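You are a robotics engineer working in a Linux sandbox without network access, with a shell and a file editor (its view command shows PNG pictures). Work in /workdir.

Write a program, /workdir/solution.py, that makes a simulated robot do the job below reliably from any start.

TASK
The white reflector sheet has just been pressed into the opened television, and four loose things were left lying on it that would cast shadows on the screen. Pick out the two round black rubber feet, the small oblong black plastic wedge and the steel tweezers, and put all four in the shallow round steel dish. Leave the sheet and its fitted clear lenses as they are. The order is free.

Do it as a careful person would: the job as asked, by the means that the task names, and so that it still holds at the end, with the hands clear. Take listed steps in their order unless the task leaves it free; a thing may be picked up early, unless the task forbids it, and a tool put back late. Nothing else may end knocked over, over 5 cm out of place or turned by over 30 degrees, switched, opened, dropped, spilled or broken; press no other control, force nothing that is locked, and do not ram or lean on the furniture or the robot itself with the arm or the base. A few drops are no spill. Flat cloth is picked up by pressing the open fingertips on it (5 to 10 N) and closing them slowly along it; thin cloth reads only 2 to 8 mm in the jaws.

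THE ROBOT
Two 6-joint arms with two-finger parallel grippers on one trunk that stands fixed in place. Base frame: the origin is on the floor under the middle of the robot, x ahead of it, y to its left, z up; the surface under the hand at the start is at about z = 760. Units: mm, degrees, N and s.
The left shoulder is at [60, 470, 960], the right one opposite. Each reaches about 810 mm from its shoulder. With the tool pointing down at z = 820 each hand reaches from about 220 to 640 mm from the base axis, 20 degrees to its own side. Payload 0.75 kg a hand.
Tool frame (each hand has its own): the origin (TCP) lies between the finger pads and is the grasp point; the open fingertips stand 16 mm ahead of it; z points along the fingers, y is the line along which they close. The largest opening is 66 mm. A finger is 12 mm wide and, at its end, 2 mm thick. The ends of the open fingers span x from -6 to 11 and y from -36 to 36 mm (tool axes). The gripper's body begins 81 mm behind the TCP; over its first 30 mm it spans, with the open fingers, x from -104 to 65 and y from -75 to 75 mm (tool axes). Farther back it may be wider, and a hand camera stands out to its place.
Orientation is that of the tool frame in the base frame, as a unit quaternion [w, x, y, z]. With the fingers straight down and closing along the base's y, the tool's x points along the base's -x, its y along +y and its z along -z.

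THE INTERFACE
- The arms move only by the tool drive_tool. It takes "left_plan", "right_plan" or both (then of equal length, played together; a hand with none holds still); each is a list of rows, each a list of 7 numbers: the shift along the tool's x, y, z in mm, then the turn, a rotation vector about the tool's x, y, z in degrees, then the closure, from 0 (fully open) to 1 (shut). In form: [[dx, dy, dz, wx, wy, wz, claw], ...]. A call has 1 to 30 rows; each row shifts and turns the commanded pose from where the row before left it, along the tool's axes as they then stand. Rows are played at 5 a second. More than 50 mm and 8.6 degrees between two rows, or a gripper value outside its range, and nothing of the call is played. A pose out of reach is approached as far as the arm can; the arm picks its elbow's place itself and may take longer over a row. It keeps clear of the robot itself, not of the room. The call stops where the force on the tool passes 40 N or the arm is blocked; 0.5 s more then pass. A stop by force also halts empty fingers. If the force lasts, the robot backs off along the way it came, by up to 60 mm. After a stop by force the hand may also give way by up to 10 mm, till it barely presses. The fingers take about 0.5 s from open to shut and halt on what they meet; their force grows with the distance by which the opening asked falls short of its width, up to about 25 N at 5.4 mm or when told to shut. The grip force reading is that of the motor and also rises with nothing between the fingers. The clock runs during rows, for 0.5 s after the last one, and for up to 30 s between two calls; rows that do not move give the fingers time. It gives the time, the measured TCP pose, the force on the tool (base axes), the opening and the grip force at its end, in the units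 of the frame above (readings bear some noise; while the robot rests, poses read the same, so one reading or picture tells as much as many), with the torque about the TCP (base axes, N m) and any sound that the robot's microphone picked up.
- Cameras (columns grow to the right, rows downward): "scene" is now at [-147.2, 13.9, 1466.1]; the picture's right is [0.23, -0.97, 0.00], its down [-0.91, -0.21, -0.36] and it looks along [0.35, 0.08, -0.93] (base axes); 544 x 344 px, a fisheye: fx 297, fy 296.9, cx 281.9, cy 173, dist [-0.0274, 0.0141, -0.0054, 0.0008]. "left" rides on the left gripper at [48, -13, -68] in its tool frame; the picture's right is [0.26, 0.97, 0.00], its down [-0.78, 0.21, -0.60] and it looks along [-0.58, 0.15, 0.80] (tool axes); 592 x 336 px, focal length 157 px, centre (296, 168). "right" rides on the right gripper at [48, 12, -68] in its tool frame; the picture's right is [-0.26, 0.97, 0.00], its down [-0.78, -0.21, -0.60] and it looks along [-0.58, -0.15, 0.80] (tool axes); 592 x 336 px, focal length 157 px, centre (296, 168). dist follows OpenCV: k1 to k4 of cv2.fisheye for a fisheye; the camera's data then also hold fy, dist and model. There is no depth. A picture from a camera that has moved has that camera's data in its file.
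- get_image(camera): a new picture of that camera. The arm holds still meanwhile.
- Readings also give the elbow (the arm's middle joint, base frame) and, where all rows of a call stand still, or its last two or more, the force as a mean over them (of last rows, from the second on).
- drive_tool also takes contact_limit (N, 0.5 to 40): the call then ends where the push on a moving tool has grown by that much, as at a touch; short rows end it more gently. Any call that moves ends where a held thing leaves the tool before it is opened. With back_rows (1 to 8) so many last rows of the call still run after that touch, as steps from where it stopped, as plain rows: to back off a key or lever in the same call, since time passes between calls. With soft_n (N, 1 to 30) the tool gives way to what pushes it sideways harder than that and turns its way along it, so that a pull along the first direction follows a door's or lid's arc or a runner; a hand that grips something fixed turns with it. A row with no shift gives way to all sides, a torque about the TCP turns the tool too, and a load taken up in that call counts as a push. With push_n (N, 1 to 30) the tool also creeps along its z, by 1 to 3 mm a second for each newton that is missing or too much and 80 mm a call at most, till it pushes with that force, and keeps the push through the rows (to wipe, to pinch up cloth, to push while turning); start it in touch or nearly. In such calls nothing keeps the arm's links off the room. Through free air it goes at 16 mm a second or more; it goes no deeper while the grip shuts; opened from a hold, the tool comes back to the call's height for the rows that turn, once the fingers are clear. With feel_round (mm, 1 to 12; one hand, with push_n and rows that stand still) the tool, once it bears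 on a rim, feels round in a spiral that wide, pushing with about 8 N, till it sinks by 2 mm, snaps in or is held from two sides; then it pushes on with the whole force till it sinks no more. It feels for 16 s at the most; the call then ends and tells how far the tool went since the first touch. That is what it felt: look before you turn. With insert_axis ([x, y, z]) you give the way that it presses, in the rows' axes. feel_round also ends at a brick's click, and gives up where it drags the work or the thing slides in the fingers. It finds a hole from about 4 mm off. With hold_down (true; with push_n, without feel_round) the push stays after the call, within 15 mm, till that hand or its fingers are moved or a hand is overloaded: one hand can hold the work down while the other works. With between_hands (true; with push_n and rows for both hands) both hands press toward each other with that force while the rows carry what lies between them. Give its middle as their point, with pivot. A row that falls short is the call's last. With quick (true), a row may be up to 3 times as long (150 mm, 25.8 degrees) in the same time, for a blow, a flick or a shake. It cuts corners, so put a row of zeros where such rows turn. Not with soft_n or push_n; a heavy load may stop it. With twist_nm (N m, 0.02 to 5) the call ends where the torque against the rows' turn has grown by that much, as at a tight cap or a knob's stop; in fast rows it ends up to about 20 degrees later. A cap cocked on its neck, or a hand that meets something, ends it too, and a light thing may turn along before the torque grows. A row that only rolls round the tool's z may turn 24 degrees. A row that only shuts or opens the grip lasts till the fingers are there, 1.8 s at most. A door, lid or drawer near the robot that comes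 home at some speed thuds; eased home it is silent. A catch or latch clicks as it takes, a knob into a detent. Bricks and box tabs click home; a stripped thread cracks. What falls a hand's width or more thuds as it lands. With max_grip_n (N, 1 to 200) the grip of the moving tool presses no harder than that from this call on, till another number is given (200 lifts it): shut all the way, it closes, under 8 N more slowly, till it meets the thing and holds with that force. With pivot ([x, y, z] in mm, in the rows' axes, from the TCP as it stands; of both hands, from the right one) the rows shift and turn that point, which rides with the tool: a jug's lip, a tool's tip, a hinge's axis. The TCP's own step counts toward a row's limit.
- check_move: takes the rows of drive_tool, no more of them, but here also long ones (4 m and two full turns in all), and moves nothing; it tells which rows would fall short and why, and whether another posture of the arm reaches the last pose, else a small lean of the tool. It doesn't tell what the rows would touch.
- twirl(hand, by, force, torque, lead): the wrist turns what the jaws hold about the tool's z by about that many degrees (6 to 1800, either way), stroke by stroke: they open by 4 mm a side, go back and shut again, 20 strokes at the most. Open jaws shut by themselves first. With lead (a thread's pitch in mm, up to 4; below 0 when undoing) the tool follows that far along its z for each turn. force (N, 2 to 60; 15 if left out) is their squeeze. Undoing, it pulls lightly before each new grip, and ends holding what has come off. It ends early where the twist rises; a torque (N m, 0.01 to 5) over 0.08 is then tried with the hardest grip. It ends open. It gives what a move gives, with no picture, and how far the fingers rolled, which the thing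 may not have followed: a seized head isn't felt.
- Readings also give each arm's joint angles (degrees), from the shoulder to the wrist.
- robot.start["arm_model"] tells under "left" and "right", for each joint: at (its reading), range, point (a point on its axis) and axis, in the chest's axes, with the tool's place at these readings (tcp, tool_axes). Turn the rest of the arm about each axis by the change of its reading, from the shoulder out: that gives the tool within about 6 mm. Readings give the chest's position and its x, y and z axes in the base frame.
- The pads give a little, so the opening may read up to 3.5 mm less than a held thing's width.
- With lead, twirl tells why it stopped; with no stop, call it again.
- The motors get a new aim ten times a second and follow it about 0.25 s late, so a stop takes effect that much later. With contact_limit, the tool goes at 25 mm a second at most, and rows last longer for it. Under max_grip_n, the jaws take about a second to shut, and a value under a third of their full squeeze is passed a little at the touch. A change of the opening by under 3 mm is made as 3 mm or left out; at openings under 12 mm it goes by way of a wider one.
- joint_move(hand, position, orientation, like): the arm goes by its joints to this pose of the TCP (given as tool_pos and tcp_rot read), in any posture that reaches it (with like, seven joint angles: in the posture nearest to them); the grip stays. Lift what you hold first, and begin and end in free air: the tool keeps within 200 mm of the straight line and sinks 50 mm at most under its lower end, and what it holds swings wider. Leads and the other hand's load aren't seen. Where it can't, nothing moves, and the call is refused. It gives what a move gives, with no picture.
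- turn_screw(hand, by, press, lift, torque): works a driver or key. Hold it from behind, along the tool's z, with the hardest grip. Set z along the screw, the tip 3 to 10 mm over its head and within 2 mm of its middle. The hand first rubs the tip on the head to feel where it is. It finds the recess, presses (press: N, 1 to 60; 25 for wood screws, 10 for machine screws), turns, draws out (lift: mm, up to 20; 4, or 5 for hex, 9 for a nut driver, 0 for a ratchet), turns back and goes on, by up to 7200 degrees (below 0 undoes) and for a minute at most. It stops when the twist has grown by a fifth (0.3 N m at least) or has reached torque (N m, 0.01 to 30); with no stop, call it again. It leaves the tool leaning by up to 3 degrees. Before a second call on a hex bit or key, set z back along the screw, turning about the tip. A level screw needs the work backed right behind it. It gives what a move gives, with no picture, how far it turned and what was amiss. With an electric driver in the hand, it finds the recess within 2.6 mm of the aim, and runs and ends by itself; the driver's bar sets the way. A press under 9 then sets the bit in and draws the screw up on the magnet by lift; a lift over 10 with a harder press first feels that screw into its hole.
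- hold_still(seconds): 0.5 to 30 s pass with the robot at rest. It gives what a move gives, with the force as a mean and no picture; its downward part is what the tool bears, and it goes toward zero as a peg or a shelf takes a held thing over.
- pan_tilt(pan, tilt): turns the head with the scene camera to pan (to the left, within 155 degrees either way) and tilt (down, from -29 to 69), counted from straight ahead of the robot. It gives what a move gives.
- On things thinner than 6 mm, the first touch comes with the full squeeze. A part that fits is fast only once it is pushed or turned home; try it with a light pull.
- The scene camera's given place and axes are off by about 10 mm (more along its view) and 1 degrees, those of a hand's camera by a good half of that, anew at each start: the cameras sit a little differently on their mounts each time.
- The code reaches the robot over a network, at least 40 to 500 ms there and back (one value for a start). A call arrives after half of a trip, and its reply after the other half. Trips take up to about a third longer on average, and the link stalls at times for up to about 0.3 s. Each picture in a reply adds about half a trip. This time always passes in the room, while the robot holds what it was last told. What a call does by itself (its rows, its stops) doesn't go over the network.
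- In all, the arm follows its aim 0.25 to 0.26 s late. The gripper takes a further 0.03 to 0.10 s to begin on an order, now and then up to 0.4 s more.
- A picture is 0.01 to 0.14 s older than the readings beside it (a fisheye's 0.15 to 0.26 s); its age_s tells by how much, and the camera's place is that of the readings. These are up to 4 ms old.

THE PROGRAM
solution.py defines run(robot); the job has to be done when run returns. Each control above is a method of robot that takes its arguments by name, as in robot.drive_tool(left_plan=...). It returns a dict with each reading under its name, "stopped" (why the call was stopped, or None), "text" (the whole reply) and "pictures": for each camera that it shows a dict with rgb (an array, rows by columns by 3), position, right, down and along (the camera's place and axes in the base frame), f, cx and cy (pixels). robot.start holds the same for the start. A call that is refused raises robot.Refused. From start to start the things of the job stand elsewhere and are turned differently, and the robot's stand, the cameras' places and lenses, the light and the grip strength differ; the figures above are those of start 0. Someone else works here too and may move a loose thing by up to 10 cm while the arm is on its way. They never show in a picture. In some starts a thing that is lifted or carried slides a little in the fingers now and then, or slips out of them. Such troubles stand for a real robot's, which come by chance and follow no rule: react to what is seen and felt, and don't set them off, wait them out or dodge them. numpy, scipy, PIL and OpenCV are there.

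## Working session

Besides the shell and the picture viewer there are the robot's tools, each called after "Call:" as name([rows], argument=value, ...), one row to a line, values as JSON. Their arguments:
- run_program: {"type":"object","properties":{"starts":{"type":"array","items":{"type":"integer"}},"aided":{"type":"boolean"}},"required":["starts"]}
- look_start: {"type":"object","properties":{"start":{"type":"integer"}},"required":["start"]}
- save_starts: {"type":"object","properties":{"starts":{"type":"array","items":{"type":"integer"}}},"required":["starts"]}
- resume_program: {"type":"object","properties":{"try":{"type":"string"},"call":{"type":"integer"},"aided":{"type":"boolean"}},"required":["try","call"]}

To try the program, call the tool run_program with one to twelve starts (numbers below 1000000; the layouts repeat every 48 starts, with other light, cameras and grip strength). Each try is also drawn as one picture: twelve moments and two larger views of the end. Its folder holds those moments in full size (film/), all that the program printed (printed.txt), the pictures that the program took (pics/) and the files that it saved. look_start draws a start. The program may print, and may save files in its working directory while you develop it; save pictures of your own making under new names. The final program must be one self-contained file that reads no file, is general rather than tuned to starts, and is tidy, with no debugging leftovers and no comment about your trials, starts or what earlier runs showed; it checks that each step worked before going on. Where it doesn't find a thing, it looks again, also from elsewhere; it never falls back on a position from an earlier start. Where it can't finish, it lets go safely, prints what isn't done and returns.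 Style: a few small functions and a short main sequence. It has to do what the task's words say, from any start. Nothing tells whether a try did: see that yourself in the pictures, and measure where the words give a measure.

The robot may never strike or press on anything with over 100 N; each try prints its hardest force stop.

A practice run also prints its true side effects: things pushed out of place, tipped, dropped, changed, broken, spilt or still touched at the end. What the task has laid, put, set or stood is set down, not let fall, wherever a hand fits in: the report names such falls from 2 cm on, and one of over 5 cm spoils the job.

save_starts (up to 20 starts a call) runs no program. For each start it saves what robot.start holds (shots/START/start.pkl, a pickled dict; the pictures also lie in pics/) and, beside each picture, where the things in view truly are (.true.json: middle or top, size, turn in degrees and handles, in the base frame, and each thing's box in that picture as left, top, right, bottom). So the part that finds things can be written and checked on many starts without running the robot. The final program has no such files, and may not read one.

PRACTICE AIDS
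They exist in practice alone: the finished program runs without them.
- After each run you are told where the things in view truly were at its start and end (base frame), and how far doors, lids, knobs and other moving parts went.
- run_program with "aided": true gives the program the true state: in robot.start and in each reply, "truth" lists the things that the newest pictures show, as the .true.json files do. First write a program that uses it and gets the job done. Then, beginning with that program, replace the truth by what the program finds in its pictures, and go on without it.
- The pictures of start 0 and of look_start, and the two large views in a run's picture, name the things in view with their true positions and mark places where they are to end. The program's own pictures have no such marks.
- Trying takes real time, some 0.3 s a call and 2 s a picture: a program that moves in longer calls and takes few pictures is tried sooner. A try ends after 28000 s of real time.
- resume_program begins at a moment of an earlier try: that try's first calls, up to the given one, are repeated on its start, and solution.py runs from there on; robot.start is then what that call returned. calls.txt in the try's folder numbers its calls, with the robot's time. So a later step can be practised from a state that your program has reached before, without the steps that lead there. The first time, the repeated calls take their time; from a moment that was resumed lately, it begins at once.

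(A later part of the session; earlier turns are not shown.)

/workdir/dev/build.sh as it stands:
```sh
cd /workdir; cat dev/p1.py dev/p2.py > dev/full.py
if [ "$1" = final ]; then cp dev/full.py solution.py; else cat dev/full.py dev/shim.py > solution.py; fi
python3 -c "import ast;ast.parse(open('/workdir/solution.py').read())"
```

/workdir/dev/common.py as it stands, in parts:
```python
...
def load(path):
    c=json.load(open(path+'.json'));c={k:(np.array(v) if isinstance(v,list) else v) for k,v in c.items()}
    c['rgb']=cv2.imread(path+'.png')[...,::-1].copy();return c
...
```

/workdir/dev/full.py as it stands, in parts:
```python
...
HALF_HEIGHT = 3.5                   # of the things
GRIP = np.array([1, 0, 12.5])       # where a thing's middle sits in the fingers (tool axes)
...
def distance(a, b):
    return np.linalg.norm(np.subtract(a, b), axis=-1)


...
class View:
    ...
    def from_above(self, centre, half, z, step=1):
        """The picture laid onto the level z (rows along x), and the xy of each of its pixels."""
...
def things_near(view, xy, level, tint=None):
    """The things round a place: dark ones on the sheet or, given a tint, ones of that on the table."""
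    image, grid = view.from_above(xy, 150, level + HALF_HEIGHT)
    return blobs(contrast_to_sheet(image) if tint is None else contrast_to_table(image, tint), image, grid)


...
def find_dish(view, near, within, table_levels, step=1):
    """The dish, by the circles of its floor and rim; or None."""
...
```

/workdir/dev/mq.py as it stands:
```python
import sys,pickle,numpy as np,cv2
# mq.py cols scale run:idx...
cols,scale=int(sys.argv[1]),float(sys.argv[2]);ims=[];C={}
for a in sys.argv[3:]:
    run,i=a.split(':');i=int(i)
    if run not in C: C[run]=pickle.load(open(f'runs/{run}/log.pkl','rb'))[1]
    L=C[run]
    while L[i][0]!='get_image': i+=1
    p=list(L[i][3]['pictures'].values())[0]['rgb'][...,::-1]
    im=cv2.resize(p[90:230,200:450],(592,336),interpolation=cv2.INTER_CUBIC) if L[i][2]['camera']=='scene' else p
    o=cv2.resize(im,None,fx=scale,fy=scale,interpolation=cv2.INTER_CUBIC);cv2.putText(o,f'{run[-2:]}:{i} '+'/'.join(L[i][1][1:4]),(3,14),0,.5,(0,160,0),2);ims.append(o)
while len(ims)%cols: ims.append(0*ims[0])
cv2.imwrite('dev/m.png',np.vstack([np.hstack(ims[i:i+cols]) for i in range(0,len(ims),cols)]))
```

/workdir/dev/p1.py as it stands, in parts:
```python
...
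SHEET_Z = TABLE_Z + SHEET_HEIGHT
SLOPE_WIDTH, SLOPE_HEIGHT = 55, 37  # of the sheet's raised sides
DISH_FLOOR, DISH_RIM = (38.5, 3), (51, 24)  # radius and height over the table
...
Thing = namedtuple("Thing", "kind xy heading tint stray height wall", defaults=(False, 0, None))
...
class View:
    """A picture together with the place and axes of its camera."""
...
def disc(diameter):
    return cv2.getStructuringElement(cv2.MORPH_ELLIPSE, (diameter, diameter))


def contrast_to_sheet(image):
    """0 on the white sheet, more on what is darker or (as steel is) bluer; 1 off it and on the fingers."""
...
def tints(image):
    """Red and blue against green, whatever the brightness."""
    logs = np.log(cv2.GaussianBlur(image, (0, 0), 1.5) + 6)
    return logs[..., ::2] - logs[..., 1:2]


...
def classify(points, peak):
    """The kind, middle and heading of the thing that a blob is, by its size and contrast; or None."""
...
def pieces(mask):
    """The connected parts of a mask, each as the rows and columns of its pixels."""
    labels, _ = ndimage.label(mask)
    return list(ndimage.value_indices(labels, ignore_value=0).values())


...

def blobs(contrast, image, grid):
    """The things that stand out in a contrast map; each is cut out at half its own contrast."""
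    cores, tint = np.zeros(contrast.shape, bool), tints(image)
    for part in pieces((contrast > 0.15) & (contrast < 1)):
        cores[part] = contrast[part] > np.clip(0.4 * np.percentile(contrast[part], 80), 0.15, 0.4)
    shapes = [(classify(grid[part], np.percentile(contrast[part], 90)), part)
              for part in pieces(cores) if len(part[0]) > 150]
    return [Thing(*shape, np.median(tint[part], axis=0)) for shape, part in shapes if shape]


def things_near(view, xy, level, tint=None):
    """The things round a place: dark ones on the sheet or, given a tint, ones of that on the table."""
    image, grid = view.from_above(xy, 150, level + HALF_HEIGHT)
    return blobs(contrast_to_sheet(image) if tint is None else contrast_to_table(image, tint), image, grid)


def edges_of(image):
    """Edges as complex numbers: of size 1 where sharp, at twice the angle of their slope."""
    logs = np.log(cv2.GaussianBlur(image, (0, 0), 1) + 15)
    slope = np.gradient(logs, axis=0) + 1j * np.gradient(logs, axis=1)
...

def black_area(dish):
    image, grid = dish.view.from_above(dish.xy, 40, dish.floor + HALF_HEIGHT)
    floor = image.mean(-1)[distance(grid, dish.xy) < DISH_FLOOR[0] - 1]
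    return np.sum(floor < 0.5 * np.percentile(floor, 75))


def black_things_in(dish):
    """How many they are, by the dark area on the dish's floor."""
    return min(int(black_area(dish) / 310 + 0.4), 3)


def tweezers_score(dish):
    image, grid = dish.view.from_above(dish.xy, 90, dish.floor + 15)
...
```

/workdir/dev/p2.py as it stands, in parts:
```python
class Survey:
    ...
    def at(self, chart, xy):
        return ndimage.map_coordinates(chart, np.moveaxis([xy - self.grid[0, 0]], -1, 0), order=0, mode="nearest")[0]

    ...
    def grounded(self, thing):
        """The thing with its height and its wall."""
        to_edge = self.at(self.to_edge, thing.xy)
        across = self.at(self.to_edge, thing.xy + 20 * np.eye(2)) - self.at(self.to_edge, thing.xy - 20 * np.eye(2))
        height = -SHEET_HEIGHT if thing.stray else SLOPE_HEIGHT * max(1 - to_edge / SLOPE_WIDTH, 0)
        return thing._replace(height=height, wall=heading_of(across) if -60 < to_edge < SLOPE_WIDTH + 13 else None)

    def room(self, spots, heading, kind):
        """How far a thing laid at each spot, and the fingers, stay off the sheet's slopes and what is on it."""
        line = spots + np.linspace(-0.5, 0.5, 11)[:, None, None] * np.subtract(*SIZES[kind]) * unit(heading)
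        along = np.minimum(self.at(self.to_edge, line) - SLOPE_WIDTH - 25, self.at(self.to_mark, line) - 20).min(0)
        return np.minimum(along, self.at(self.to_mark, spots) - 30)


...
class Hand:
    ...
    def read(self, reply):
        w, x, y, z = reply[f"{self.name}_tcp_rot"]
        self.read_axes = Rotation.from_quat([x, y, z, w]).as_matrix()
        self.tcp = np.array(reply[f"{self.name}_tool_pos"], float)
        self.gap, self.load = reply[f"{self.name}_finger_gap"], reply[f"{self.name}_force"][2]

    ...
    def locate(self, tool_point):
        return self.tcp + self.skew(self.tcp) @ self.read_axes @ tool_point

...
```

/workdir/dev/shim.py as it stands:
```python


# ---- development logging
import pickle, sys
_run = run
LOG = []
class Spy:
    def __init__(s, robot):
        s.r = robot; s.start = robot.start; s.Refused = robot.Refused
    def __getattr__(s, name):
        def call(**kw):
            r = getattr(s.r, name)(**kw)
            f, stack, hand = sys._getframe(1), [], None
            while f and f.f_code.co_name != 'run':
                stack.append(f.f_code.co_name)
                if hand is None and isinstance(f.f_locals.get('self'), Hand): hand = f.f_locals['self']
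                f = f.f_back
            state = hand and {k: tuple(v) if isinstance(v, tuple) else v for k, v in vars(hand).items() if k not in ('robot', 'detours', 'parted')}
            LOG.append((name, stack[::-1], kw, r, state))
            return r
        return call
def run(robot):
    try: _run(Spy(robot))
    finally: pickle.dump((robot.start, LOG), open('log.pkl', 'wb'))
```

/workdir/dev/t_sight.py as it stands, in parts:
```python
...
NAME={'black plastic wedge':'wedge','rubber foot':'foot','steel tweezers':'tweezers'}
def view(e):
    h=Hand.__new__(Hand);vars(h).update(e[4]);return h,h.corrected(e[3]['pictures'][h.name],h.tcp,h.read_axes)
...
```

```bash
cd /workdir; python dev/lg.py 026_start17 | grep PIC | cut -c1-170 | awk '{k=$4" "$6$7$8$9$10; if(k!=p) print; p=k}' | sed -n '10,70p'
```

```text
56 PIC scene survey None W[521,-343,770] D[537,-356,774] F[498,0,777] F[499,41,775]
58 PIC right check_dish/hover_over_dish/views_round/look 771.8 W[521,-343,770] D[537,-356,774] F[498,0,777] F[499,41,775]
61 PIC left move/calibrate/look 772.0 W[521,-343,770] D[537,-356,774] F[498,0,777] F[499,41,775] T[488,93,773]
63 PIC left move/calibrate/look 772.0 W[521,-343,770] D[537,-356,774] F[498,0,777] F[499,41,775]
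65 PIC left move/calibrate/look 772.0 W[521,-343,770] D[537,-356,774] F[498,0,777] F[499,41,775] T[488,93,773]
71 PIC left move/pick/sight/views_round/look 771.0 W[521,-343,770] D[537,-356,774] F[498,0,777] F[499,41,775] T[488,93,773]
73 PIC left move/pick/follow/look 771.0 W[521,-343,770] D[537,-356,774] F[498,0,777] F[499,41,775] T[488,93,773]
78 PIC left move/pick/straddle/follow/look 771.0 W[521,-343,770] D[537,-356,774] F[498,0,776] F[499,41,775] T[488,93,773]
84 PIC left move/pick/straddle/follow/look 769.9 W[521,-343,770] D[537,-356,774] F[499,-1,775] F[499,40,775] T[488,92,773]
100 PIC scene survey None W[521,-343,770] D[537,-356,774] F[375,3,777] F[500,39,775] T[489,91,773]
102 PIC right check_dish/hover_over_dish/views_round/look 771.8 W[521,-343,770] D[537,-356,774] F[375,3,777] F[500,39,775] T[489,91,773]
104 PIC right move/pick/sight/views_round/look 771.8 D[537,-356,774] F[375,3,777] F[500,39,775] T[489,91,773]
106 PIC right move/pick/follow/look 771.8 D[537,-356,774] F[375,3,777] F[500,39,775] T[489,91,773]
111 PIC right move/pick/straddle/follow/look 771.8 D[537,-356,774] F[375,3,777] F[500,39,775] T[489,91,773]
117 PIC right move/pick/straddle/follow/look 775.9 D[537,-356,774] F[376,4,775] F[502,40,775] T[490,92,773]
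126 PIC right move/put_in_dish/look 775.9 W[521,-343,770] D[537,-356,774] F[524,-341,808] F[501,40,775] T[490,92,773]
138 PIC scene survey None W[524,-346,770] D[539,-361,774] F[527,-342,778] F[501,40,775] T[490,92,773]
140 PIC right check_dish/hover_over_dish/views_round/look 775.9 W[524,-346,770] D[539,-361,774] F[527,-342,778] F[501,40,775] T[490,92,773]
143 PIC left move/pick/sight/views_round/look 769.9 W[524,-346,770] D[539,-361,774] F[527,-342,778] F[501,40,775]
145 PIC left move/pick/follow/look 769.9 W[524,-346,770] D[539,-361,774] F[527,-342,778] F[501,40,775] T[490,92,773]
151 PIC left move/pick/straddle/follow/look 769.9 W[524,-346,770] D[539,-361,774] F[527,-342,778] F[501,40,775] T[490,92,773]
157 PIC left move/pick/straddle/follow/look 770.3 W[524,-346,770] D[539,-361,774] F[527,-342,778] F[502,40,775] T[490,91,773]
174 PIC scene survey None W[524,-346,770] D[539,-361,774] F[527,-342,778] F[372,-1,778] T[490,93,773]
176 PIC right check_dish/hover_over_dish/views_round/look 775.9 W[524,-346,770] D[539,-361,774] F[527,-342,778] F[372,-1,778] T[490,93,773]
178 PIC right move/pick/sight/views_round/look 775.9 D[539,-361,774] F[372,-1,778] T[490,93,773]
180 PIC right move/pick/follow/look 775.9 D[539,-361,774] F[372,-1,778] T[490,93,773]
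186 PIC right move/pick/straddle/follow/look 775.9 D[539,-361,774] F[372,-1,778] T[490,93,773]
192 PIC right move/pick/straddle/follow/look 778.4 D[539,-361,774] F[372,-1,776] T[490,93,774]
198 PIC scene survey None D[539,-361,774] F[377,-5,777] T[490,92,773]
200 PIC right check_dish/hover_over_dish/views_round/look 778.4 W[524,-346,770] D[539,-361,774] F[527,-342,778] F[377,-5,777] T[490,92,773]
202 PIC right move/pick/sight/views_round/look 778.4 D[539,-361,774] F[377,-5,777] T[490,92,773]
204 PIC right move/pick/follow/look 778.4 D[539,-361,774] F[377,-5,777] T[490,92,773]
209 PIC right move/pick/straddle/follow/look 778.4 D[539,-361,774] F[377,-5,777] T[490,92,773]
216 PIC right move/pick/straddle/follow/look 774.7 D[539,-361,774] F[373,-1,775] T[490,93,773]
225 PIC right move/put_in_dish/look 774.7 W[524,-346,770] D[539,-361,774] F[527,-342,778] F[527,-348,808] T[488,92,773]
238 PIC scene survey None W[526,-358,770] D[540,-369,774] F[525,-349,775] F[521,-342,778] T[488,92,773]
240 PIC right check_dish/hover_over_dish/views_round/look 774.7 W[526,-358,770] D[540,-369,774] F[525,-349,775] F[521,-342,778] T[488,92,773]
243 PIC left move/pick/sight/views_round/look 770.3 W[526,-358,770] D[540,-369,774] F[525,-349,775] F[521,-342,778] T[488,92,773]
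245 PIC left move/pick/follow/look 770.3 W[526,-358,770] D[540,-369,774] F[525,-349,775] F[521,-342,778] T[488,92,773]
250 PIC left move/pick/straddle/follow/look 770.3 W[526,-358,770] D[540,-369,774] F[525,-349,775] F[521,-342,778] T[488,92,773]
255 PIC left move/pick/straddle/follow/look 773.3 W[526,-358,770] D[540,-369,774] F[525,-349,775] F[521,-342,778] T[489,91,773]
269 PIC scene survey None W[526,-358,770] D[540,-369,774] F[525,-349,775] F[521,-342,778] T[429,9,774]
271 PIC right check_dish/hover_over_dish/views_round/look 774.7 W[526,-358,770] D[540,-369,774] F[525,-349,775] F[521,-342,778] T[429,9,774]
273 PIC right move/pick/sight/views_round/look 774.7 D[540,-369,774] F[521,-342,778] T[429,9,774]
275 PIC right move/pick/follow/look 774.7 D[540,-369,774] F[521,-342,778] T[429,9,774]
280 PIC right move/pick/straddle/follow/look 774.7 D[540,-369,774] T[429,9,774]
287 PIC right move/pick/straddle/follow/look 773.2 D[540,-369,774] T[429,10,773]
296 PIC right move/put_in_dish/look 773.2 W[526,-358,770] D[540,-369,774] F[525,-349,775] F[521,-342,778] T[573,-369,808]
308 PIC scene survey None W[526,-359,770] D[540,-369,774] F[526,-349,775] F[522,-342,778] T[565,-363,781]
310 PIC right check_dish/hover_over_dish/views_round/look 773.2 W[526,-359,770] D[540,-369,774] F[526,-349,775] F[522,-342,778] T[564,-363,781]
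```

```bash
cd /workdir; python dev/t_sum.py 026_start17 026_start18 026_start13 026_start15 026_start16 2>&1 | cut -c1-260; python dev/mq.py 3 0.8 026_start17:17 026_start17:58 026_start17:140 026_start17:180 026_start17:186 026_start17:192 026_start18:124 026_start18:128 026_start18:323
```

```text
026_start17 17:496/0.35 58:1135/0.42 102:1127/0.42 140:1111/0.41 176:1045/0.38 200:1059/0.38 240:1059/0.35 271:1217/0.40 310:1882/0.92
    dishmoves [(138, 5), (238, 8)] j6 (12.7, 301) fz (12.9, 229) stops [] [] straddles 8/8
026_start18 17:14/0.36 57:290/0.35 103:283/0.34 126:278/0.35 173:291/0.35 205:292/0.35 263:609/0.39 325:617/0.39 393:654/0.86
    dishmoves [] j6 (14.9, 385) fz (9.3, 367) stops [(121, 'ng left the tool; the com')] [] straddles 8/8
026_start13 17:42/0.35 55:253/0.31 101:247/0.31 161:572/0.39 197:557/0.38 237:883/0.42 269:880/0.41 308:1042/0.93
    dishmoves [] j6 (9.6, 299) fz (11.3, 46) stops [] [] straddles 8/7
026_start15 17:44/0.33 57:273/0.34 96:645/0.39 134:969/0.43 176:936/0.44 214:1200/0.91
    dishmoves [(94, 4)] j6 (18.2, 126) fz (10.2, 48) stops [] [] straddles 5/5
026_start16 17:0/0.32 62:1/0.31 101:262/0.33 137:265/0.35 173:547/0.38 208:547/0.38 248:870/0.38 281:879/0.38 319:1077/0.90
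    dishmoves [(99, 4)] j6 (8.6, 310) fz (10.3, 74) stops [] [] straddles 8/8
```

View /workdir/dev/m.png

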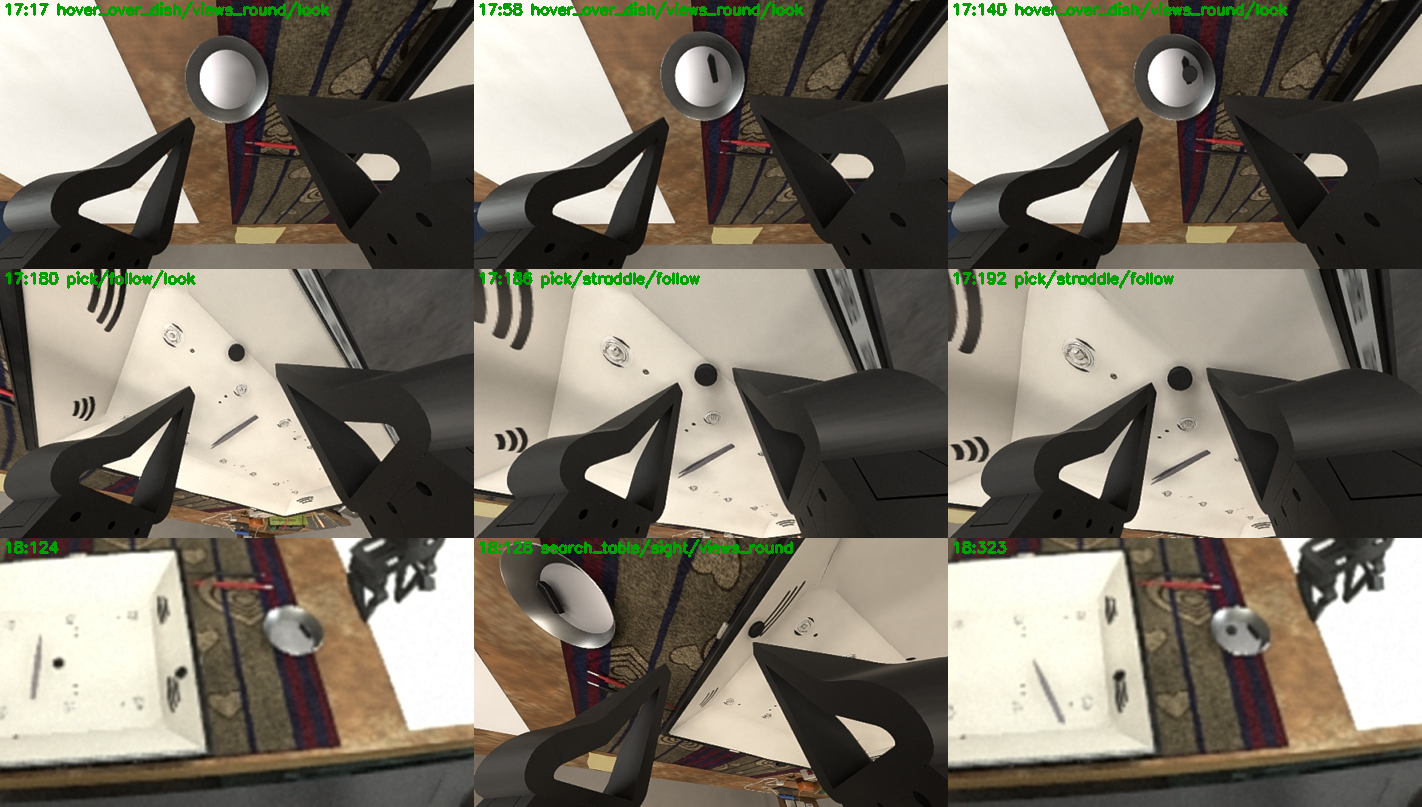

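```bash
cd /workdir; cat dev/t_sum.py dev/t_sight.py dev/t_surveys.py; grep -n "def room" -A8 dev/p2_b.py; grep -n "to_edge" dev/p2_b.py
```

```text
import sys,pickle;sys.path.insert(0,'dev');from full import *
from t_sight import view,NAME
from multiprocessing import Pool
def one(run):
    st,L=pickle.load(open(f'runs/{run}/log.pkl','rb'));out=[];D=[]
    for i,e in enumerate(L):
        if e[0]=='get_image' and 'check_dish' in e[1]:
            h,v=view(e);d=find_dish(v,h.locate(GRIP)[:2],60,h.sheet_z-11+np.arange(-9,10,3))
            out.append(f'{i}:'+('None' if d is None else '%d/%.2f'%(black_area(d),tweezers_score(d))))
        if e[0]=='get_image':
            D+=[(i,np.array(t['centre'][:2])) for t in e[3].get('truth',[]) if 'dish' in t['name']]
    moves=[(j,round(float(distance(a,b)))) for (i,a),(j,b) in zip(D,D[1:]) if distance(a,b)>4]
    dr=[(i,e) for i,e in enumerate(L) if e[0]=='drive_tool']
    j6=min((abs(e[3][e[4]['name']+'_joint angles'][5]),i) for i,e in dr)
    fz=max((e[3][e[4]['name']+'_force'][2],i) for i,e in dr)
    stops=[(i,(e[3]['stopped'] or 'reach')[-60:-35] or 'reach') for i,e in dr if e[3]['stopped'] or 'out of reach' in e[3]['text']]
    snd=[(i,l) for i,e in dr for l in e[3]['text'].split('\n') if 'thud' in l or 'sound' in l or 'heard' in l]
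    nf=sum(e[0]=='get_image' and 'straddle' in e[1] for e in L)//2;npk=sum(e[0]=='drive_tool' and e[1][-3:-1]==['pick','fingers'] for e in L)
    return f'{run} '+' '.join(out)+f'\n    dishmoves {moves} j6 {j6} fz {fz} stops {stops} {snd} straddles {nf}/{npk}'
if __name__=='__main__': print('\n'.join(Pool(2).map(one,sys.argv[1:])))
# replay all hand-camera sights of some runs with the present perception
import sys,pickle;sys.path.insert(0,'dev');from full import *
from multiprocessing import Pool
np.set_printoptions(precision=1,suppress=True,linewidth=200)
NAME={'black plastic wedge':'wedge','rubber foot':'foot','steel tweezers':'tweezers'}
def view(e):
    h=Hand.__new__(Hand);vars(h).update(e[4]);return h,h.corrected(e[3]['pictures'][h.name],h.tcp,h.read_axes)
def one(run):
    st,L=pickle.load(open(f'runs/{run}/log.pkl','rb'));out=[];n=0;world={}
    for i,e in enumerate(L):
        if e[0]=='get_image' and ('pick' in e[1] or 'calibrate' in e[1] or 'search_sheet' in e[1]):
            h,v=view(e);g=h.locate(GRIP)[:2];T=things_near(v,g,h.sheet_z);n+=1
            tr=[(NAME[t['name']],np.array(t['centre'][:2])) for t in e[3]['truth'] if t['name'] in NAME]
            if 'pick' in e[1] and tr:
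                k,c=min(tr,key=lambda t:distance(t[1],g))
                m=[t for t in T if distance(t.xy,c)<22]
                if not m: out.append(f'{i}:MISS-{k}')
                elif m[0].kind!=k: out.append(f'{i}:{k}>{m[0].kind}')
            for t in T:
                if min([distance(t.xy,c) for k,c in tr]+[99])>30: out.append(f'{i}:FP-{t.kind}{t.xy.round()}')
    return f'{run} {n} '+' '.join(out)
if __name__=='__main__':
    print('\n'.join(Pool(4).map(one,sys.argv[1:])))
import sys,pickle;sys.path.insert(0,'dev');from full import *
NAME={'black plastic wedge':'w','rubber foot':'f','steel tweezers':'t'}
for run in sys.argv[1:]:
    st,L=pickle.load(open(f'runs/{run}/log.pkl','rb'));out=[]
    for i,e in enumerate(L):
        if e[0]=='get_image' and e[2]['camera']=='scene':
            S=Survey(e[3]['pictures']['scene'],[0,0]);got=''.join(sorted(t.kind[0] for t in S.things))
            tv=[t for t in st['truth'] if t['name']=='opened television'][0]['centre']
            true=''.join(sorted(NAME[t['name']] for t in e[3]['truth'] if t['name'] in NAME and t['centre'][1]>tv[1]-360))
            out.append(f'{i}:{got}'+('' if got==true else f'(!{true})')+("" if len(S.dish_places)>1 else "NODISH"))
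    print(run,' '.join(out))
21:    def room(self, spots, heading, kind):
22-        """How far a thing laid at each spot, and the fingers, stay off the sheet's slopes and what is on it."""
23-        line = spots + np.linspace(-0.5, 0.5, 11)[:, None, None] * (kind.length - kind.width) * unit(heading)
24-        along = np.minimum(self.at(self.to_edge, line) - 83, self.at(self.to_mark, line) - 20).min(0)
25-        return np.minimum(along, self.at(self.to_mark, spots) - 30)
26-
27-
28-# ---------------------------------------------------------------- one arm
29-
11:        self.to_edge = ndimage.distance_transform_edt(sheet)
13:        self.things = [thing for thing in blobs(contrast, image, self.grid) if self.at(self.to_edge, thing.xy) > 20]
14:        self.spots = self.grid[::110, ::110][self.to_edge[::110, ::110] > 70]
24:        along = np.minimum(self.at(self.to_edge, line) - 83, self.at(self.to_mark, line) - 20).min(0)
300:            things = [thing for thing in seen if survey.at(survey.to_edge, thing.xy) > 20]
```

```bash
cd /workdir; cat > dev/t.py <<'E'
import sys,pickle;sys.path.insert(0,'dev');from full import *
from t_sight import view
st,L=pickle.load(open('runs/026_start17/log.pkl','rb'));ims=[]
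h,v=view(L[178]);im,grid=v.from_above((420,-20),(150,150),772)
o=cv2.resize(np.clip((im[...,::-1]-100)*1.8,0,255).astype(np.uint8),None,fx=2,fy=2)
for x in range(300,570,20): cv2.putText(o,str(x),(0,(x-270)*2+4),0,.4,(0,0,255),1);cv2.line(o,(30,(x-270)*2),(45,(x-270)*2),(0,0,255))
for y in range(-160,130,20): cv2.line(o,((y+170)*2,0),((y+170)*2,10),(0,0,255));cv2.putText(o,str(y),((y+170)*2-10,22),0,.33,(0,0,255),1)
print([ (t.kind,t.xy) for t in things_near(v,(420,-20),772)])
D=[]
for run,i in (('026_start17',17),('026_start17',58),('026_start17',140),('026_start17',310)):
    h,v=view(L[i]);d=find_dish(v,h.locate(GRIP)[:2],60,h.sheet_z-11+np.arange(-9,10,3))
    im,grid=v.from_above(d.xy,74.5,d.floor+HALF_HEIGHT);im=cv2.resize(im[...,::-1].astype(np.uint8),(300,300));cv2.circle(im,(150,150),75,(0,255,0));D.append(im);print(d.xy,d.floor,h.sheet_z)
cv2.imwrite('dev/m.png',np.hstack([o[:600,:600],np.vstack([np.hstack(D[:2]),np.hstack(D[2:])])]))
E
python dev/t.py
```

```text
[('foot', array([371.7,  10.8])), ('tweezers', array([490.9, 104.2]))]
[ 541.1 -351.4] 766.7548039151376 771.7548039151376
[ 540.4 -350.9] 766.8264294504278 771.8264294504278
[ 542.8 -356.8] 767.8703807715564 775.8703807715564
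[ 543.8 -363.6] 768.2020176139885 773.2020176139885
```

View /workdir/dev/m.png

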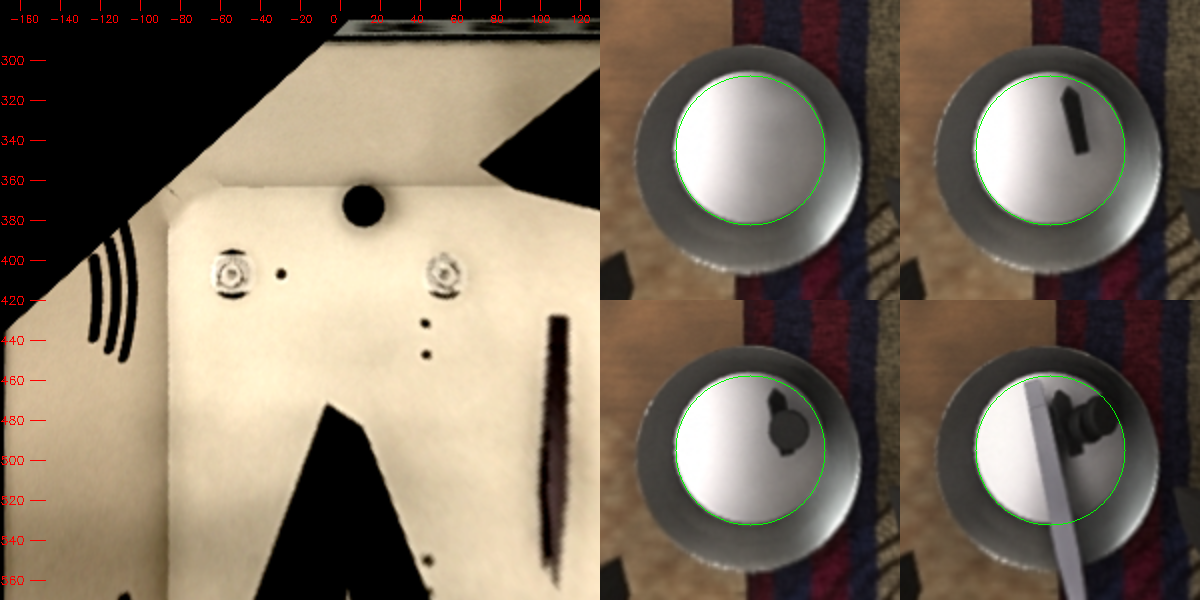

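```bash
cd /workdir; ls runs | tr '\n' ' '; cat > dev/t_count.py <<'E'
import sys,pickle,glob,os;sys.path.insert(0,'dev');from full import *
from t_sight import view
from multiprocessing import Pool
def one(run):
    try: st,L=pickle.load(open(f'{run}/log.pkl','rb'))
    except Exception: return []
    out=[];W={}
    for i,e in enumerate(L):
        if e[0]=='get_image' and 'check_dish' in e[1]:
            try: h,v=view(e)
            except Exception: continue
            d=find_dish(v,h.locate(GRIP)[:2],60,h.sheet_z-11+np.arange(-9,10,3))
            tr=e[3]['truth'];D=[t['centre'] for t in tr if 'dish' in t['name']]
            if d is None or not D: continue
            ins=[t for t in tr if distance(t['centre'][:2],D[0][:2])<45]
            n=sum(t['name'] in('black plastic wedge','rubber foot') for t in ins);tw=any(t['name']=='steel tweezers' for t in ins)
            im,grid=d.view.from_above(d.xy,40,d.floor+HALF_HEIGHT)
            out.append((run[5:],i,n,tw,im))
    return out
if __name__=='__main__':
    R=sum(Pool(2).map(one,sorted(glob.glob('runs/02*_start*'))),[]);pickle.dump(R,open('dev/dishes.pkl','wb'));print(len(R))
E
time python dev/t_count.py
```

```text
003_start0 004_start0 004_start1 004_start14 004_start7 005_start0 005_start1 005_start14 006_start0 007_start0 007_start1 007_start14 007_start2 007_start3 007_start4 008_start14 009_start14 010_start14 011_start14 012_start14 013_start14 014_start14 015_start14 016_start14 017_start0 017_start1 017_start14 017_start2 018_start1 018_start14 018_start2 018_start3 018_start4 018_start5 019_start1 019_start2 019_start3 019_start5 020_start1 020_start14 020_start3 020_start4 021_start3 022_start0 022_start2 022_start20 022_start3 022_start7 022_start9 023_start10 023_start11 023_start12 023_start13 023_start15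 023_start5 023_start6 023_start8 024_start1 024_start2 024_start5 025_start1 025_start2 025_start5 026_start13 026_start15 026_start16 026_start17 026_start18 220
real	0m23.334s
user	0m40.050s
sys	0m3.650s
```

```bash
cd /workdir; cat > dev/t.py <<'E'
import sys,pickle;sys.path.insert(0,'dev');from full import *
R=pickle.load(open('dev/dishes.pkl','rb'))
g=np.stack(np.meshgrid(np.arange(-40,41),np.arange(-40,41),indexing='ij'),-1).astype(float)
def old(im):
    f=im.mean(-1)[distance(g,0)<37.5];return np.sum(f<0.5*np.percentile(f,75))
def plane(im,r=36.5,thr=.55):
    m=distance(g,0)<r;f=np.log(im.mean(-1)[m]+5);A=np.c_[g[m],np.ones(m.sum())]
    bright=f>=np.median(f)
    for _ in range(3):
        res=f-A@np.linalg.lstsq(A[bright],f[bright],rcond=None)[0];bright=res>-0.3
    return np.sum(res<np.log(thr))
for name,fn in (('old',old),('plane',plane),('plane.5',lambda i:plane(i,36.5,.5)),('plane.6',lambda i:plane(i,36,.6))):
    print(name)
    for tw in (0,1):
      for n in range(4):
        v=sorted((int(fn(im)),run,i) for run,i,k,t,im in R if k==n and t==tw)
        if v: print('  ',tw,n,len(v),[x[0] for x in v[:4]],[x[0] for x in v[-4:]],v[0][1:],v[-1][1:])
E
python dev/t.py
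```

```text
old
   0 0 36 [0, 0, 0, 0] [93, 101, 127, 496] ('023_start11', 17) ('026_start17', 17)
   0 1 67 [234, 238, 238, 239] [751, 794, 1127, 1135] ('025_start1', 84) ('026_start17', 58)
   0 2 41 [539, 547, 547, 553] [666, 1045, 1059, 1111] ('024_start1', 441) ('026_start17', 140)
   0 3 57 [870, 872, 879, 880] [1080, 1087, 1099, 1217] ('026_start16', 248) ('026_start17', 271)
   1 2 2 [573, 654] [573, 654] ('025_start1', 367) ('026_start18', 393)
   1 3 17 [938, 946, 962, 999] [1200, 1217, 1578, 1882] ('022_start9', 344) ('026_start17', 310)
plane
   0 0 36 [0, 0, 0, 0] [0, 0, 1, 5] ('021_start3', 17) ('022_start3', 17)
   0 1 67 [259, 263, 263, 271] [918, 930, 935, 942] ('025_start1', 84) ('024_start5', 178)
   0 2 41 [443, 444, 446, 546] [630, 631, 635, 638] ('026_start17', 200) ('023_start10', 183)
   0 3 57 [630, 652, 822, 825] [949, 954, 957, 975] ('026_start17', 271) ('023_start12', 160)
   1 2 2 [530, 560] [530, 560] ('025_start1', 367) ('026_start18', 393)
   1 3 17 [806, 846, 874, 889] [1144, 1158, 1216, 2311] ('022_start9', 344) ('023_start6', 281)
plane.5
   0 0 36 [0, 0, 0, 0] [0, 0, 0, 1] ('021_start3', 17) ('022_start3', 17)
   0 1 67 [247, 248, 252, 253] [832, 833, 839, 839] ('025_start1', 84) ('024_start5', 206)
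   0 2 41 [424, 428, 432, 518] [620, 621, 625, 626] ('026_start17', 176) ('023_start10', 183)
   0 3 57 [615, 643, 683, 696] [932, 932, 946, 953] ('026_start17', 271) ('023_start12', 160)
   1 2 2 [483, 538] [483, 538] ('025_start1', 367) ('026_start18', 393)
   1 3 17 [768, 789, 804, 816] [976, 1007, 1095, 2257] ('022_start9', 344) ('023_start6', 281)
plane.6
   0 0 36 [0, 0, 0, 0] [0, 0, 0, 1] ('021_start3', 17) ('022_start3', 17)
   0 1 67 [272, 273, 279, 281] [945, 953, 963, 974] ('025_start1', 84) ('024_start5', 178)
   0 2 41 [454, 456, 465, 570] [644, 648, 650, 653] ('026_start17', 176) ('023_start10', 183)
   0 3 57 [628, 653, 864, 872] [973, 974, 977, 998] ('026_start17', 271) ('023_start12', 160)
   1 2 2 [558, 580] [558, 580] ('025_start1', 367) ('026_start18', 393)
   1 3 17 [860, 892, 937, 947] [1254, 1265, 1280, 2294] ('022_start9', 344) ('023_start6', 281)
```

```bash
cd /workdir; python - <<'E'
s=open('dev/p1.py').read()
old=s[s.index("def black_area(dish):"):s.index("def black_things_in")]
new='''def black_area(dish):
    image, grid = dish.view.from_above(dish.xy, 40, dish.floor + HALF_HEIGHT)
    inside = distance(grid, dish.xy) < DISH_FLOOR[0] - 2.5
    logs, plane = np.log(image.mean(-1)[inside] + 5), np.c_[grid[inside], np.ones(inside.sum())]
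    over_gleam = logs - np.median(logs) - 0.3
    for _ in range(3):      # the steel gleams more on one side
        bare = over_gleam >= -0.3
        over_gleam = logs - plane @ np.linalg.lstsq(plane[bare], logs[bare], rcond=None)[0]
    return np.sum(over_gleam < -0.5)


'''
s=s.replace(old,new);open('dev/p1.py','w').write(s)
E
sh dev/build.sh
cat > dev/t_open.py <<'E'
import sys,pickle,glob;sys.path.insert(0,'dev');from full import *
from t_sight import view,NAME
from multiprocessing import Pool
def one(run):
    st,L=pickle.load(open(f'{run}/log.pkl','rb'));out=[]
    for i,e in enumerate(L):
        if e[0]!='get_image': continue
        if e[2]['camera']=='scene':
            im,grid=View(e[3]['pictures']['scene']).from_above((450,90),350,SHEET_Z+HALF_HEIGHT);cam='scene'
        elif 'search_sheet' in e[1] or e[1][-4:]==['pick','sight','views_round','look']:
            h,v=view(e);im,grid=v.from_above(h.locate(GRIP)[:2],150,h.sheet_z+HALF_HEIGHT);cam='hand'
        else: continue
        c=contrast_to_sheet(im);o=cv2.morphologyEx(np.where(c<1,c,0).astype(np.float32),cv2.MORPH_OPEN,disc(9))
        tr=[(NAME[t['name']],np.array(t['centre'])) for t in e[3]['truth'] if t['name'] in NAME]
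        tv=[t for t in st['truth'] if t['name']=='opened television'][0]['centre']
        for part in pieces(o>0.3):
            k=o[part].argmax();xy=grid[part][k];pk=o[part][k]
            if abs(xy[0]-tv[0])>215 or abs(xy[1]-tv[1])>375: continue
            m=min(tr,key=lambda t:distance(t[1][:2],xy),default=None)
            kind=m[0] if m and distance(m[1][:2],xy)<(80 if m[0]=='tweezers' else 40) else 'other'
            out.append((cam,kind,float(pk),run[5:],i,(xy-tv[:2]).round().tolist()))
    return out
if __name__=='__main__':
    R=sum(Pool(2).map(one,sorted(glob.glob('runs/02[2-6]_start*'))),[]);pickle.dump(R,open('dev/open.pkl','wb'))
    for cam in('scene','hand'):
        for kind in('foot','wedge','tweezers','other'):
            v=sorted(r[2:] for r in R if r[:2]==(cam,kind))
            print(cam,kind,len(v),np.percentile([x[0] for x in v],[1,5,25,50,75,95,99,100]).round(2))
            if kind=='other':
                seen=set()
                for x in v[::-1]:
                    if x[1] not in seen and len(seen)<7: seen.add(x[1]);print('     ',round(x[0],2),*x[1:])
    print([(r[0],round(r[2],2),r[4]) for r in R if r[3]=='026_start18' and r[5][1]<-300 and r[1]=='foot'])
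E
time python dev/t_open.py
```

```text
scene foot 328 [0.5 0.7 0.7 0.7 0.8 0.8 0.8 0.8]
scene wedge 93 [0.4 0.5 0.5 0.6 0.7 0.7 0.7 0.7]
scene tweezers 174 [0.3 0.3 0.3 0.3 0.3 0.4 0.5 0.7]
scene other 546 [0.4 0.5 0.5 0.5 0.5 0.6 0.8 0.8]
      0.79 026_start16 60 [-28.0, -164.0]
      0.78 024_start1 397 [-28.0, -292.0]
      0.75 023_start12 3 [-28.0, -155.0]
      0.75 025_start1 82 [-20.0, -194.0]
      0.75 024_start5 190 [-9.0, -321.0]
      0.73 023_start5 3 [15.0, -199.0]
      0.73 025_start5 3 [15.0, -199.0]
hand foot 204 [0.5 0.8 0.8 0.8 0.8 0.8 0.8 0.8]
hand wedge 33 [0.4 0.5 0.6 0.7 0.7 0.7 0.8 0.8]
hand tweezers 118 [0.3 0.3 0.4 0.5 0.6 0.6 0.6 0.6]
hand other 7 [0.3 0.3 0.3 0.3 0.4 0.5 0.5 0.5]
      0.48 022_start9 201 [-21.0, -109.0]
      0.47 026_start17 143 [-22.0, -109.0]
      0.34 023_start8 107 [79.0, -340.0]
      0.34 025_start2 56 [-148.0, -76.0]
      0.31 023_start12 62 [-145.0, -66.0]
[('scene', 0.5, 124), ('scene', 0.72, 124), ('scene', 0.72, 171), ('hand', 0.8, 185), ('scene', 0.71, 203), ('hand', 0.79, 227), ('hand', 0.79, 357), ('hand', 0.81, 435), ('hand', 0.78, 444)]
real	0m23.424s
user	0m43.310s
sys	0m2.595s
```

```bash
cd /workdir; cp dev/p1.py dev/p1_c.py; cp dev/p2.py dev/p2_c.py; python - <<'E'
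s=open('dev/p1.py').read()
old=s[s.index("def blobs(contrast"):s.index("def things_near")]
new='''def blobs(contrast, image, grid):
    """The things that stand out in a contrast map; each is cut out at half its own contrast.

    Of a blob that is no thing as a whole, the solid black part may be one that touches something else.
    """
    cores, tint, things = np.zeros(contrast.shape, bool), tints(image), []
    for part in pieces((contrast > 0.15) & (contrast < 1)):
        cores[part] = contrast[part] > np.clip(0.4 * np.percentile(contrast[part], 80), 0.15, 0.4)
    solid = cv2.dilate(cv2.morphologyEx(contrast * cores, cv2.MORPH_OPEN, disc(9)), disc(7)) > 0.63
    for whole in pieces(cores):
        for part in (whole, tuple(index[solid[whole]] for index in whole)):
            shape = len(part[0]) > 150 and classify(grid[part], np.percentile(contrast[part], 90))
            if shape:
                things.append(Thing(*shape, np.median(tint[part], axis=0)))
                break
    return things


'''
s=s.replace(old,new);open('dev/p1.py','w').write(s)
s=open('dev/p2.py').read()
s=s.replace("self.at(self.to_edge, line) - SLOPE_WIDTH - 25","self.at(self.to_edge, line) - SLOPE_WIDTH - 42")
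open('dev/p2.py','w').write(s)
E
sh dev/build.sh; python dev/t_surveys.py 026_start18 026_start17 024_start1 024_start2 024_start5 025_start1 023_start6 023_start10 023_start12 022_start9; cat dev/t_relay.py; cat dev/t_scene.py
```

```text
026_start18 3:fftw 15:fftw 55:fft 101:fft 124:fft 171:fft 203:fft 261:ft(!t) 323:ft(!t) 391:f(!)
026_start17 3:fftw(!fft) 15:fftw 56:fft(!ff) 100:fft 138:ft 174:ft 198:ft 238:t 269:t 308:
024_start1 3:fftw 15:fftw 42:fftw 84:fft(!ft) 109:fft 125:fft 205:fft 264:fft 341:fft 397:ft(!t) 439:ft 466:f(!ft)
024_start2 3:fftw 15:fftw 42:fft 68:fft(!ff) 80:fft(!ff) 90:fft(!ff) 147:ft 203:ft 240:t 281:t 306:t 331:t 365:t 411: 437:
024_start5 3:fftw(!ftw) 15:fftw 42:fft 69:fft 114:fft 138:fft 162:fft 176:fft(!ft) 190:fft(!ft) 204:fft(!ft) 246:fft(!t) 266:fft(!ft) 286:fft(!ft) 306:fft(!ft) 330:fft(!ft)
025_start1 3:fftw 15:fftw 42:fftw 82:fft(!ft) 109:fft 141:fft 189:ft 217:t(!ft) 268:t(!ft) 306:t 365:(!f)
023_start6 3:fftw 15:fftw 73:fft 115:ft 161:ft 205:t 238:t 279:
023_start10 3:fftw 15:fftw 57:fft 102:fft 144:ft 181:ft 223:t 256:t 297:
023_start12 3:fftw(!ftw) 15:fftw 58:fft 98:ft 158:t 199:t 239:
022_start9 3:fftw(!ffw) 15:fftw 81:fftw(!fw) 122:fft(!f) 155:fft 196:ft 231:ft 273:t 305:t 342:
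import sys,pickle,json;sys.path.insert(0,'dev');from full import *
np.set_printoptions(precision=0,suppress=True,linewidth=200)
class R: pass
for s in map(int,sys.argv[1:]):
    st=pickle.load(open(f'shots/{s}/start.pkl','rb'));S=Survey(st['pictures']['scene'],[0,0])
    T=json.load(open(f'shots/{s}/pics/000_scene.true.json'))['things']
    k,tw=[(t['name'].split()[-1],t['centre']) for t in T if t['name'] in('steel tweezers','black plastic wedge')][0]
    S=Survey(st['pictures']['scene'],tw[:2]-[t for t in S.things if t.kind==k][0].xy)
    r=R();r.start=st;l,rt=Hand(r,'left'),Hand(r,'right');out=[];free=S.to_mark>0
    for t in sorted(S.things,key=lambda t:t.xy[1]):
        sp=relay_spot(l,rt,t,S);d=grasp_for(rt,t).lean
        o=f'{t.kind[0]}{d:.0f}'
        if sp:
            t2=t._replace(xy=sp.xy+held_behind(t)*unit(sp.heading),heading=None if t.heading is None else sp.heading)
            o+=f'>L{grasp_for(l,t).lean:.0f} {sp.xy} h{sp.heading} put{sp.lean:.0f} pick{grasp_for(rt,t2).lean:.0f}'
        out.append(o)
        free|=distance(S.grid,t.xy)<24;S.to_mark=ndimage.distance_transform_edt(free)
    print(s,t.xy,' | '.join(out))
import sys,pickle,json;sys.path.insert(0,'dev');from full import *
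np.set_printoptions(precision=0,suppress=True,linewidth=200)
for s in range(24):
    st=pickle.load(open(f'shots/{s}/start.pkl','rb'));S=Survey(st['pictures']['scene'],[0,0])
    tr=[t['centre'] for t in json.load(open(f'shots/{s}/pics/000_scene.true.json'))['things'] if 'dish' in t['name']]
    print(s,''.join(sorted(t.kind[0] for t in S.things)),[p-tr[0][:2] for p in S.dish_places].__repr__().replace('array',''),len(S.spots),end=' | ')
```

```bash
cd /workdir; python dev/t_relay.py 0 1 2 3 4 6 7 9 10 13 14 16 17 20 21 22 | cut -c1-250; python dev/t_sight.py 026_start18 026_start17 025_start1 025_start5 023_start6 023_start10 023_start12 022_start9 022_start20 | cut -c1-300
cat > dev/t.py <<'E'
import sys,pickle;sys.path.insert(0,'dev');from full import *
import p1_c
from t_sight import view,NAME
for run in ('026_start18','025_start1','025_start2','025_start5','024_start2','024_start5'):
    st,L=pickle.load(open(f'runs/{run}/log.pkl','rb'));a=b=n=0
    e=[e for e in L if e[0]=='get_image' and 'pick' in e[1]][0];h,v=view(e);tn=[t.tint for t in things_near(v,h.locate(GRIP)[:2],h.sheet_z)]
    for i,e in enumerate(L):
        if e[0]=='get_image' and 'search_table' in e[1] and i%3==0:
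            h,v=view(e);g=h.locate(GRIP)[:2];tr=[t['centre'][:2] for t in e[3]['truth'] if t['name'] in NAME]+[[0,0]]
            for t in tn[:1]+tn[-1:]:
                f=lambda m:sum(distance(tr,x.xy).min()>25 and distance(x.xy,g)<120 for x in m(v,g,h.sheet_z-11,t))
                a+=f(p1_c.things_near);b+=f(things_near);n+=1
    print(run,n,a,b)
E
python dev/t.py
```

```text
0 [436. 139.] w14 | f22 | f32>L0 [394.  -2.] h-20 put3 pick2 | t90>L0 [421.  -2.] h0 put12 pick10
1 [435.  90.] w0 | f11 | f20 | t90>L0 [386. -15.] h-20 put5 pick0
2 [437.  91.] w0 | f12 | f20 | t90>L0 [385.  -8.] h0 put5 pick0
3 [427.  90.] w0 | f11 | f19 | t90>L0 [386. -15.] h-20 put5 pick0
4 [433. 139.] w16 | f22 | f32>L0 [394.  -2.] h-20 put3 pick2 | t90>L0 [414.  35.] h50 put0 pick13
6 [436. 139.] w15 | f22 | f32>L0 [394.   4.] h-20 put2 pick3 | t90>L0 [414.  35.] h50 put0 pick13
7 [387. 191.] w17 | f27>L0 [346.  46.] h-20 put0 pick6 | f38>L0 [346.  46.] h-20 put0 pick6 | t90>L0 [360.  83.] h50 put0 pick17
9 [482. 143.] w34>L24 [394.  46.] h60 put0 pick13 | f32>L11 [388.  40.] h-20 put0 pick10 | f42>L3 [388.  40.] h-20 put0 pick10 | t90>L0 [469.   7.] h10 put30 pick22
10 [437. 140.] w15 | f22 | f32>L0 [394.   4.] h-20 put2 pick3 | t90>L0 [414.  35.] h50 put0 pick13
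13 [430. 140.] w14 | f22 | f32>L0 [388.  -2.] h-20 put2 pick1 | t90>L0 [407.  24.] h40 put0 pick10
14 [487. 193.] w90>L12 [442.  58.] h50 put0 pick23 | f90>L2 [442.  46.] h-20 put1 pick20 | f90>L0 [442.  46.] h-20 put1 pick20 | t90>L0 [456.  83.] h50 put0 pick32
16 [483. 138.] w37>L23 [406.  46.] h60 put0 pick15 | f32>L11 [442.   4.] h-30 put10 pick11 | f41>L4 [442.   4.] h-30 put10 pick11 | t90>L0 [439.  37.] h10 put4 pick26
17 [489.  92.] w17 | f21 | f30>L14 [394.  -8.] h-20 put5 pick1 | t90>L0 [439.  -8.] h0 put19 pick13
20 [490. 192.] w90>L12 [460.  82.] h60 put0 pick33 | f90>L3 [454.  52.] h-20 put2 pick24 | f90>L0 [454.  52.] h-20 put2 pick24 | t90>L0 [489.  68.] h30 put22 pick38
21 [386. 149.] w3 | f15 | f25>L0 [346.   4.] h-20 put0 pick0 | t90>L0 [373.  -8.] h0 put1 pick0
22 [386. 194.] w18 | f27>L0 [340.  46.] h-20 put0 pick5 | f38>L0 [340.  46.] h-20 put0 pick5 | t90>L0 [354.  77.] h50 put0 pick15
026_start18 60 
026_start17 42 63:FP-tweezers[515.  94.] 69:FP-tweezers[520.  87.] 143:FP-tweezers[504.  88.] 145:FP-tweezers[ 429. -103.]
025_start1 64 
025_start5 42 
023_start6 36 
023_start10 38 
023_start12 32 
022_start9 44 201:FP-tweezers[506. 138.] 203:FP-tweezers[426. -53.]
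022_start20 46 187:FP-tweezers[435.  -1.] 235:FP-foot[408.  35.]
026_start18 46 4 4
025_start1 20 1 1
025_start2 24 0 0
025_start5 0 0 0
024_start2 18 0 0
024_start5 0 0 0
```

```bash
cd /workdir; sed -i 's/SLOPE_WIDTH, SLOPE_HEIGHT = 55, 37/SLOPE_WIDTH, SLOPE_HEIGHT = 58, 37/' dev/p1.py; sed -i 's/SLOPE_WIDTH - 42/SLOPE_WIDTH - 32/; s/SLOPE_WIDTH + 13/SLOPE_WIDTH + 10/' dev/p2.py; sh dev/build.sh;  python dev/t_relay.py 1 7 9 14 17 20 | cut -c1-250; python dev/lg.py 026_start18 0 72 | grep PIC | cut -c1-170 | awk '{k=$9$8; if(k!=p) print; p=k}'
```

```text
1 [435.  90.] w0 | f11 | f20 | t90>L0 [380. -15.] h-20 put4 pick0
7 [387. 191.] w17 | f27>L0 [352.  40.] h-20 put0 pick5 | f38>L0 [352.  40.] h-20 put0 pick5 | t90>L0 [365.  72.] h40 put0 pick16
9 [482. 143.] w34>L24 [388.  40.] h60 put0 pick10 | f32>L11 [382.  40.] h-20 put0 pick10 | f42>L3 [382.  40.] h-20 put0 pick10 | t90>L0 [427.  37.] h10 put0 pick23
14 [487. 193.] w90>L12 [442.  52.] h50 put0 pick22 | f90>L2 [442.  40.] h-20 put2 pick19 | f90>L0 [442.  40.] h-20 put2 pick19 | t90>L0 [462.  77.] h50 put0 pick31
17 [489.  92.] w17 | f21 | f30>L14 [388.  -8.] h-20 put4 pick0 | t90>L0 [427.  -8.] h0 put16 pick10
20 [490. 192.] w90>L12 [454.  64.] h50 put0 pick27 | f90>L3 [448.  46.] h-20 put2 pick21 | f90>L0 [448.  46.] h-20 put2 pick21 | t90>L0 [483.  62.] h30 put24 pick35
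3 PIC scene survey None W[441,0,777] D[477,-286,774] F[450,49,776] F[450,90,775] T[439,142,773]
33 PIC right move/pick/straddle/follow/look 768.4 W[442,1,776] D[477,-286,774] F[451,51,776] F[442,109,775] T[439,143,773]
42 PIC right move/put_in_dish/look 768.4 W[483,-309,812] D[477,-286,774] F[449,50,776] F[441,109,775] T[438,142,773]
```

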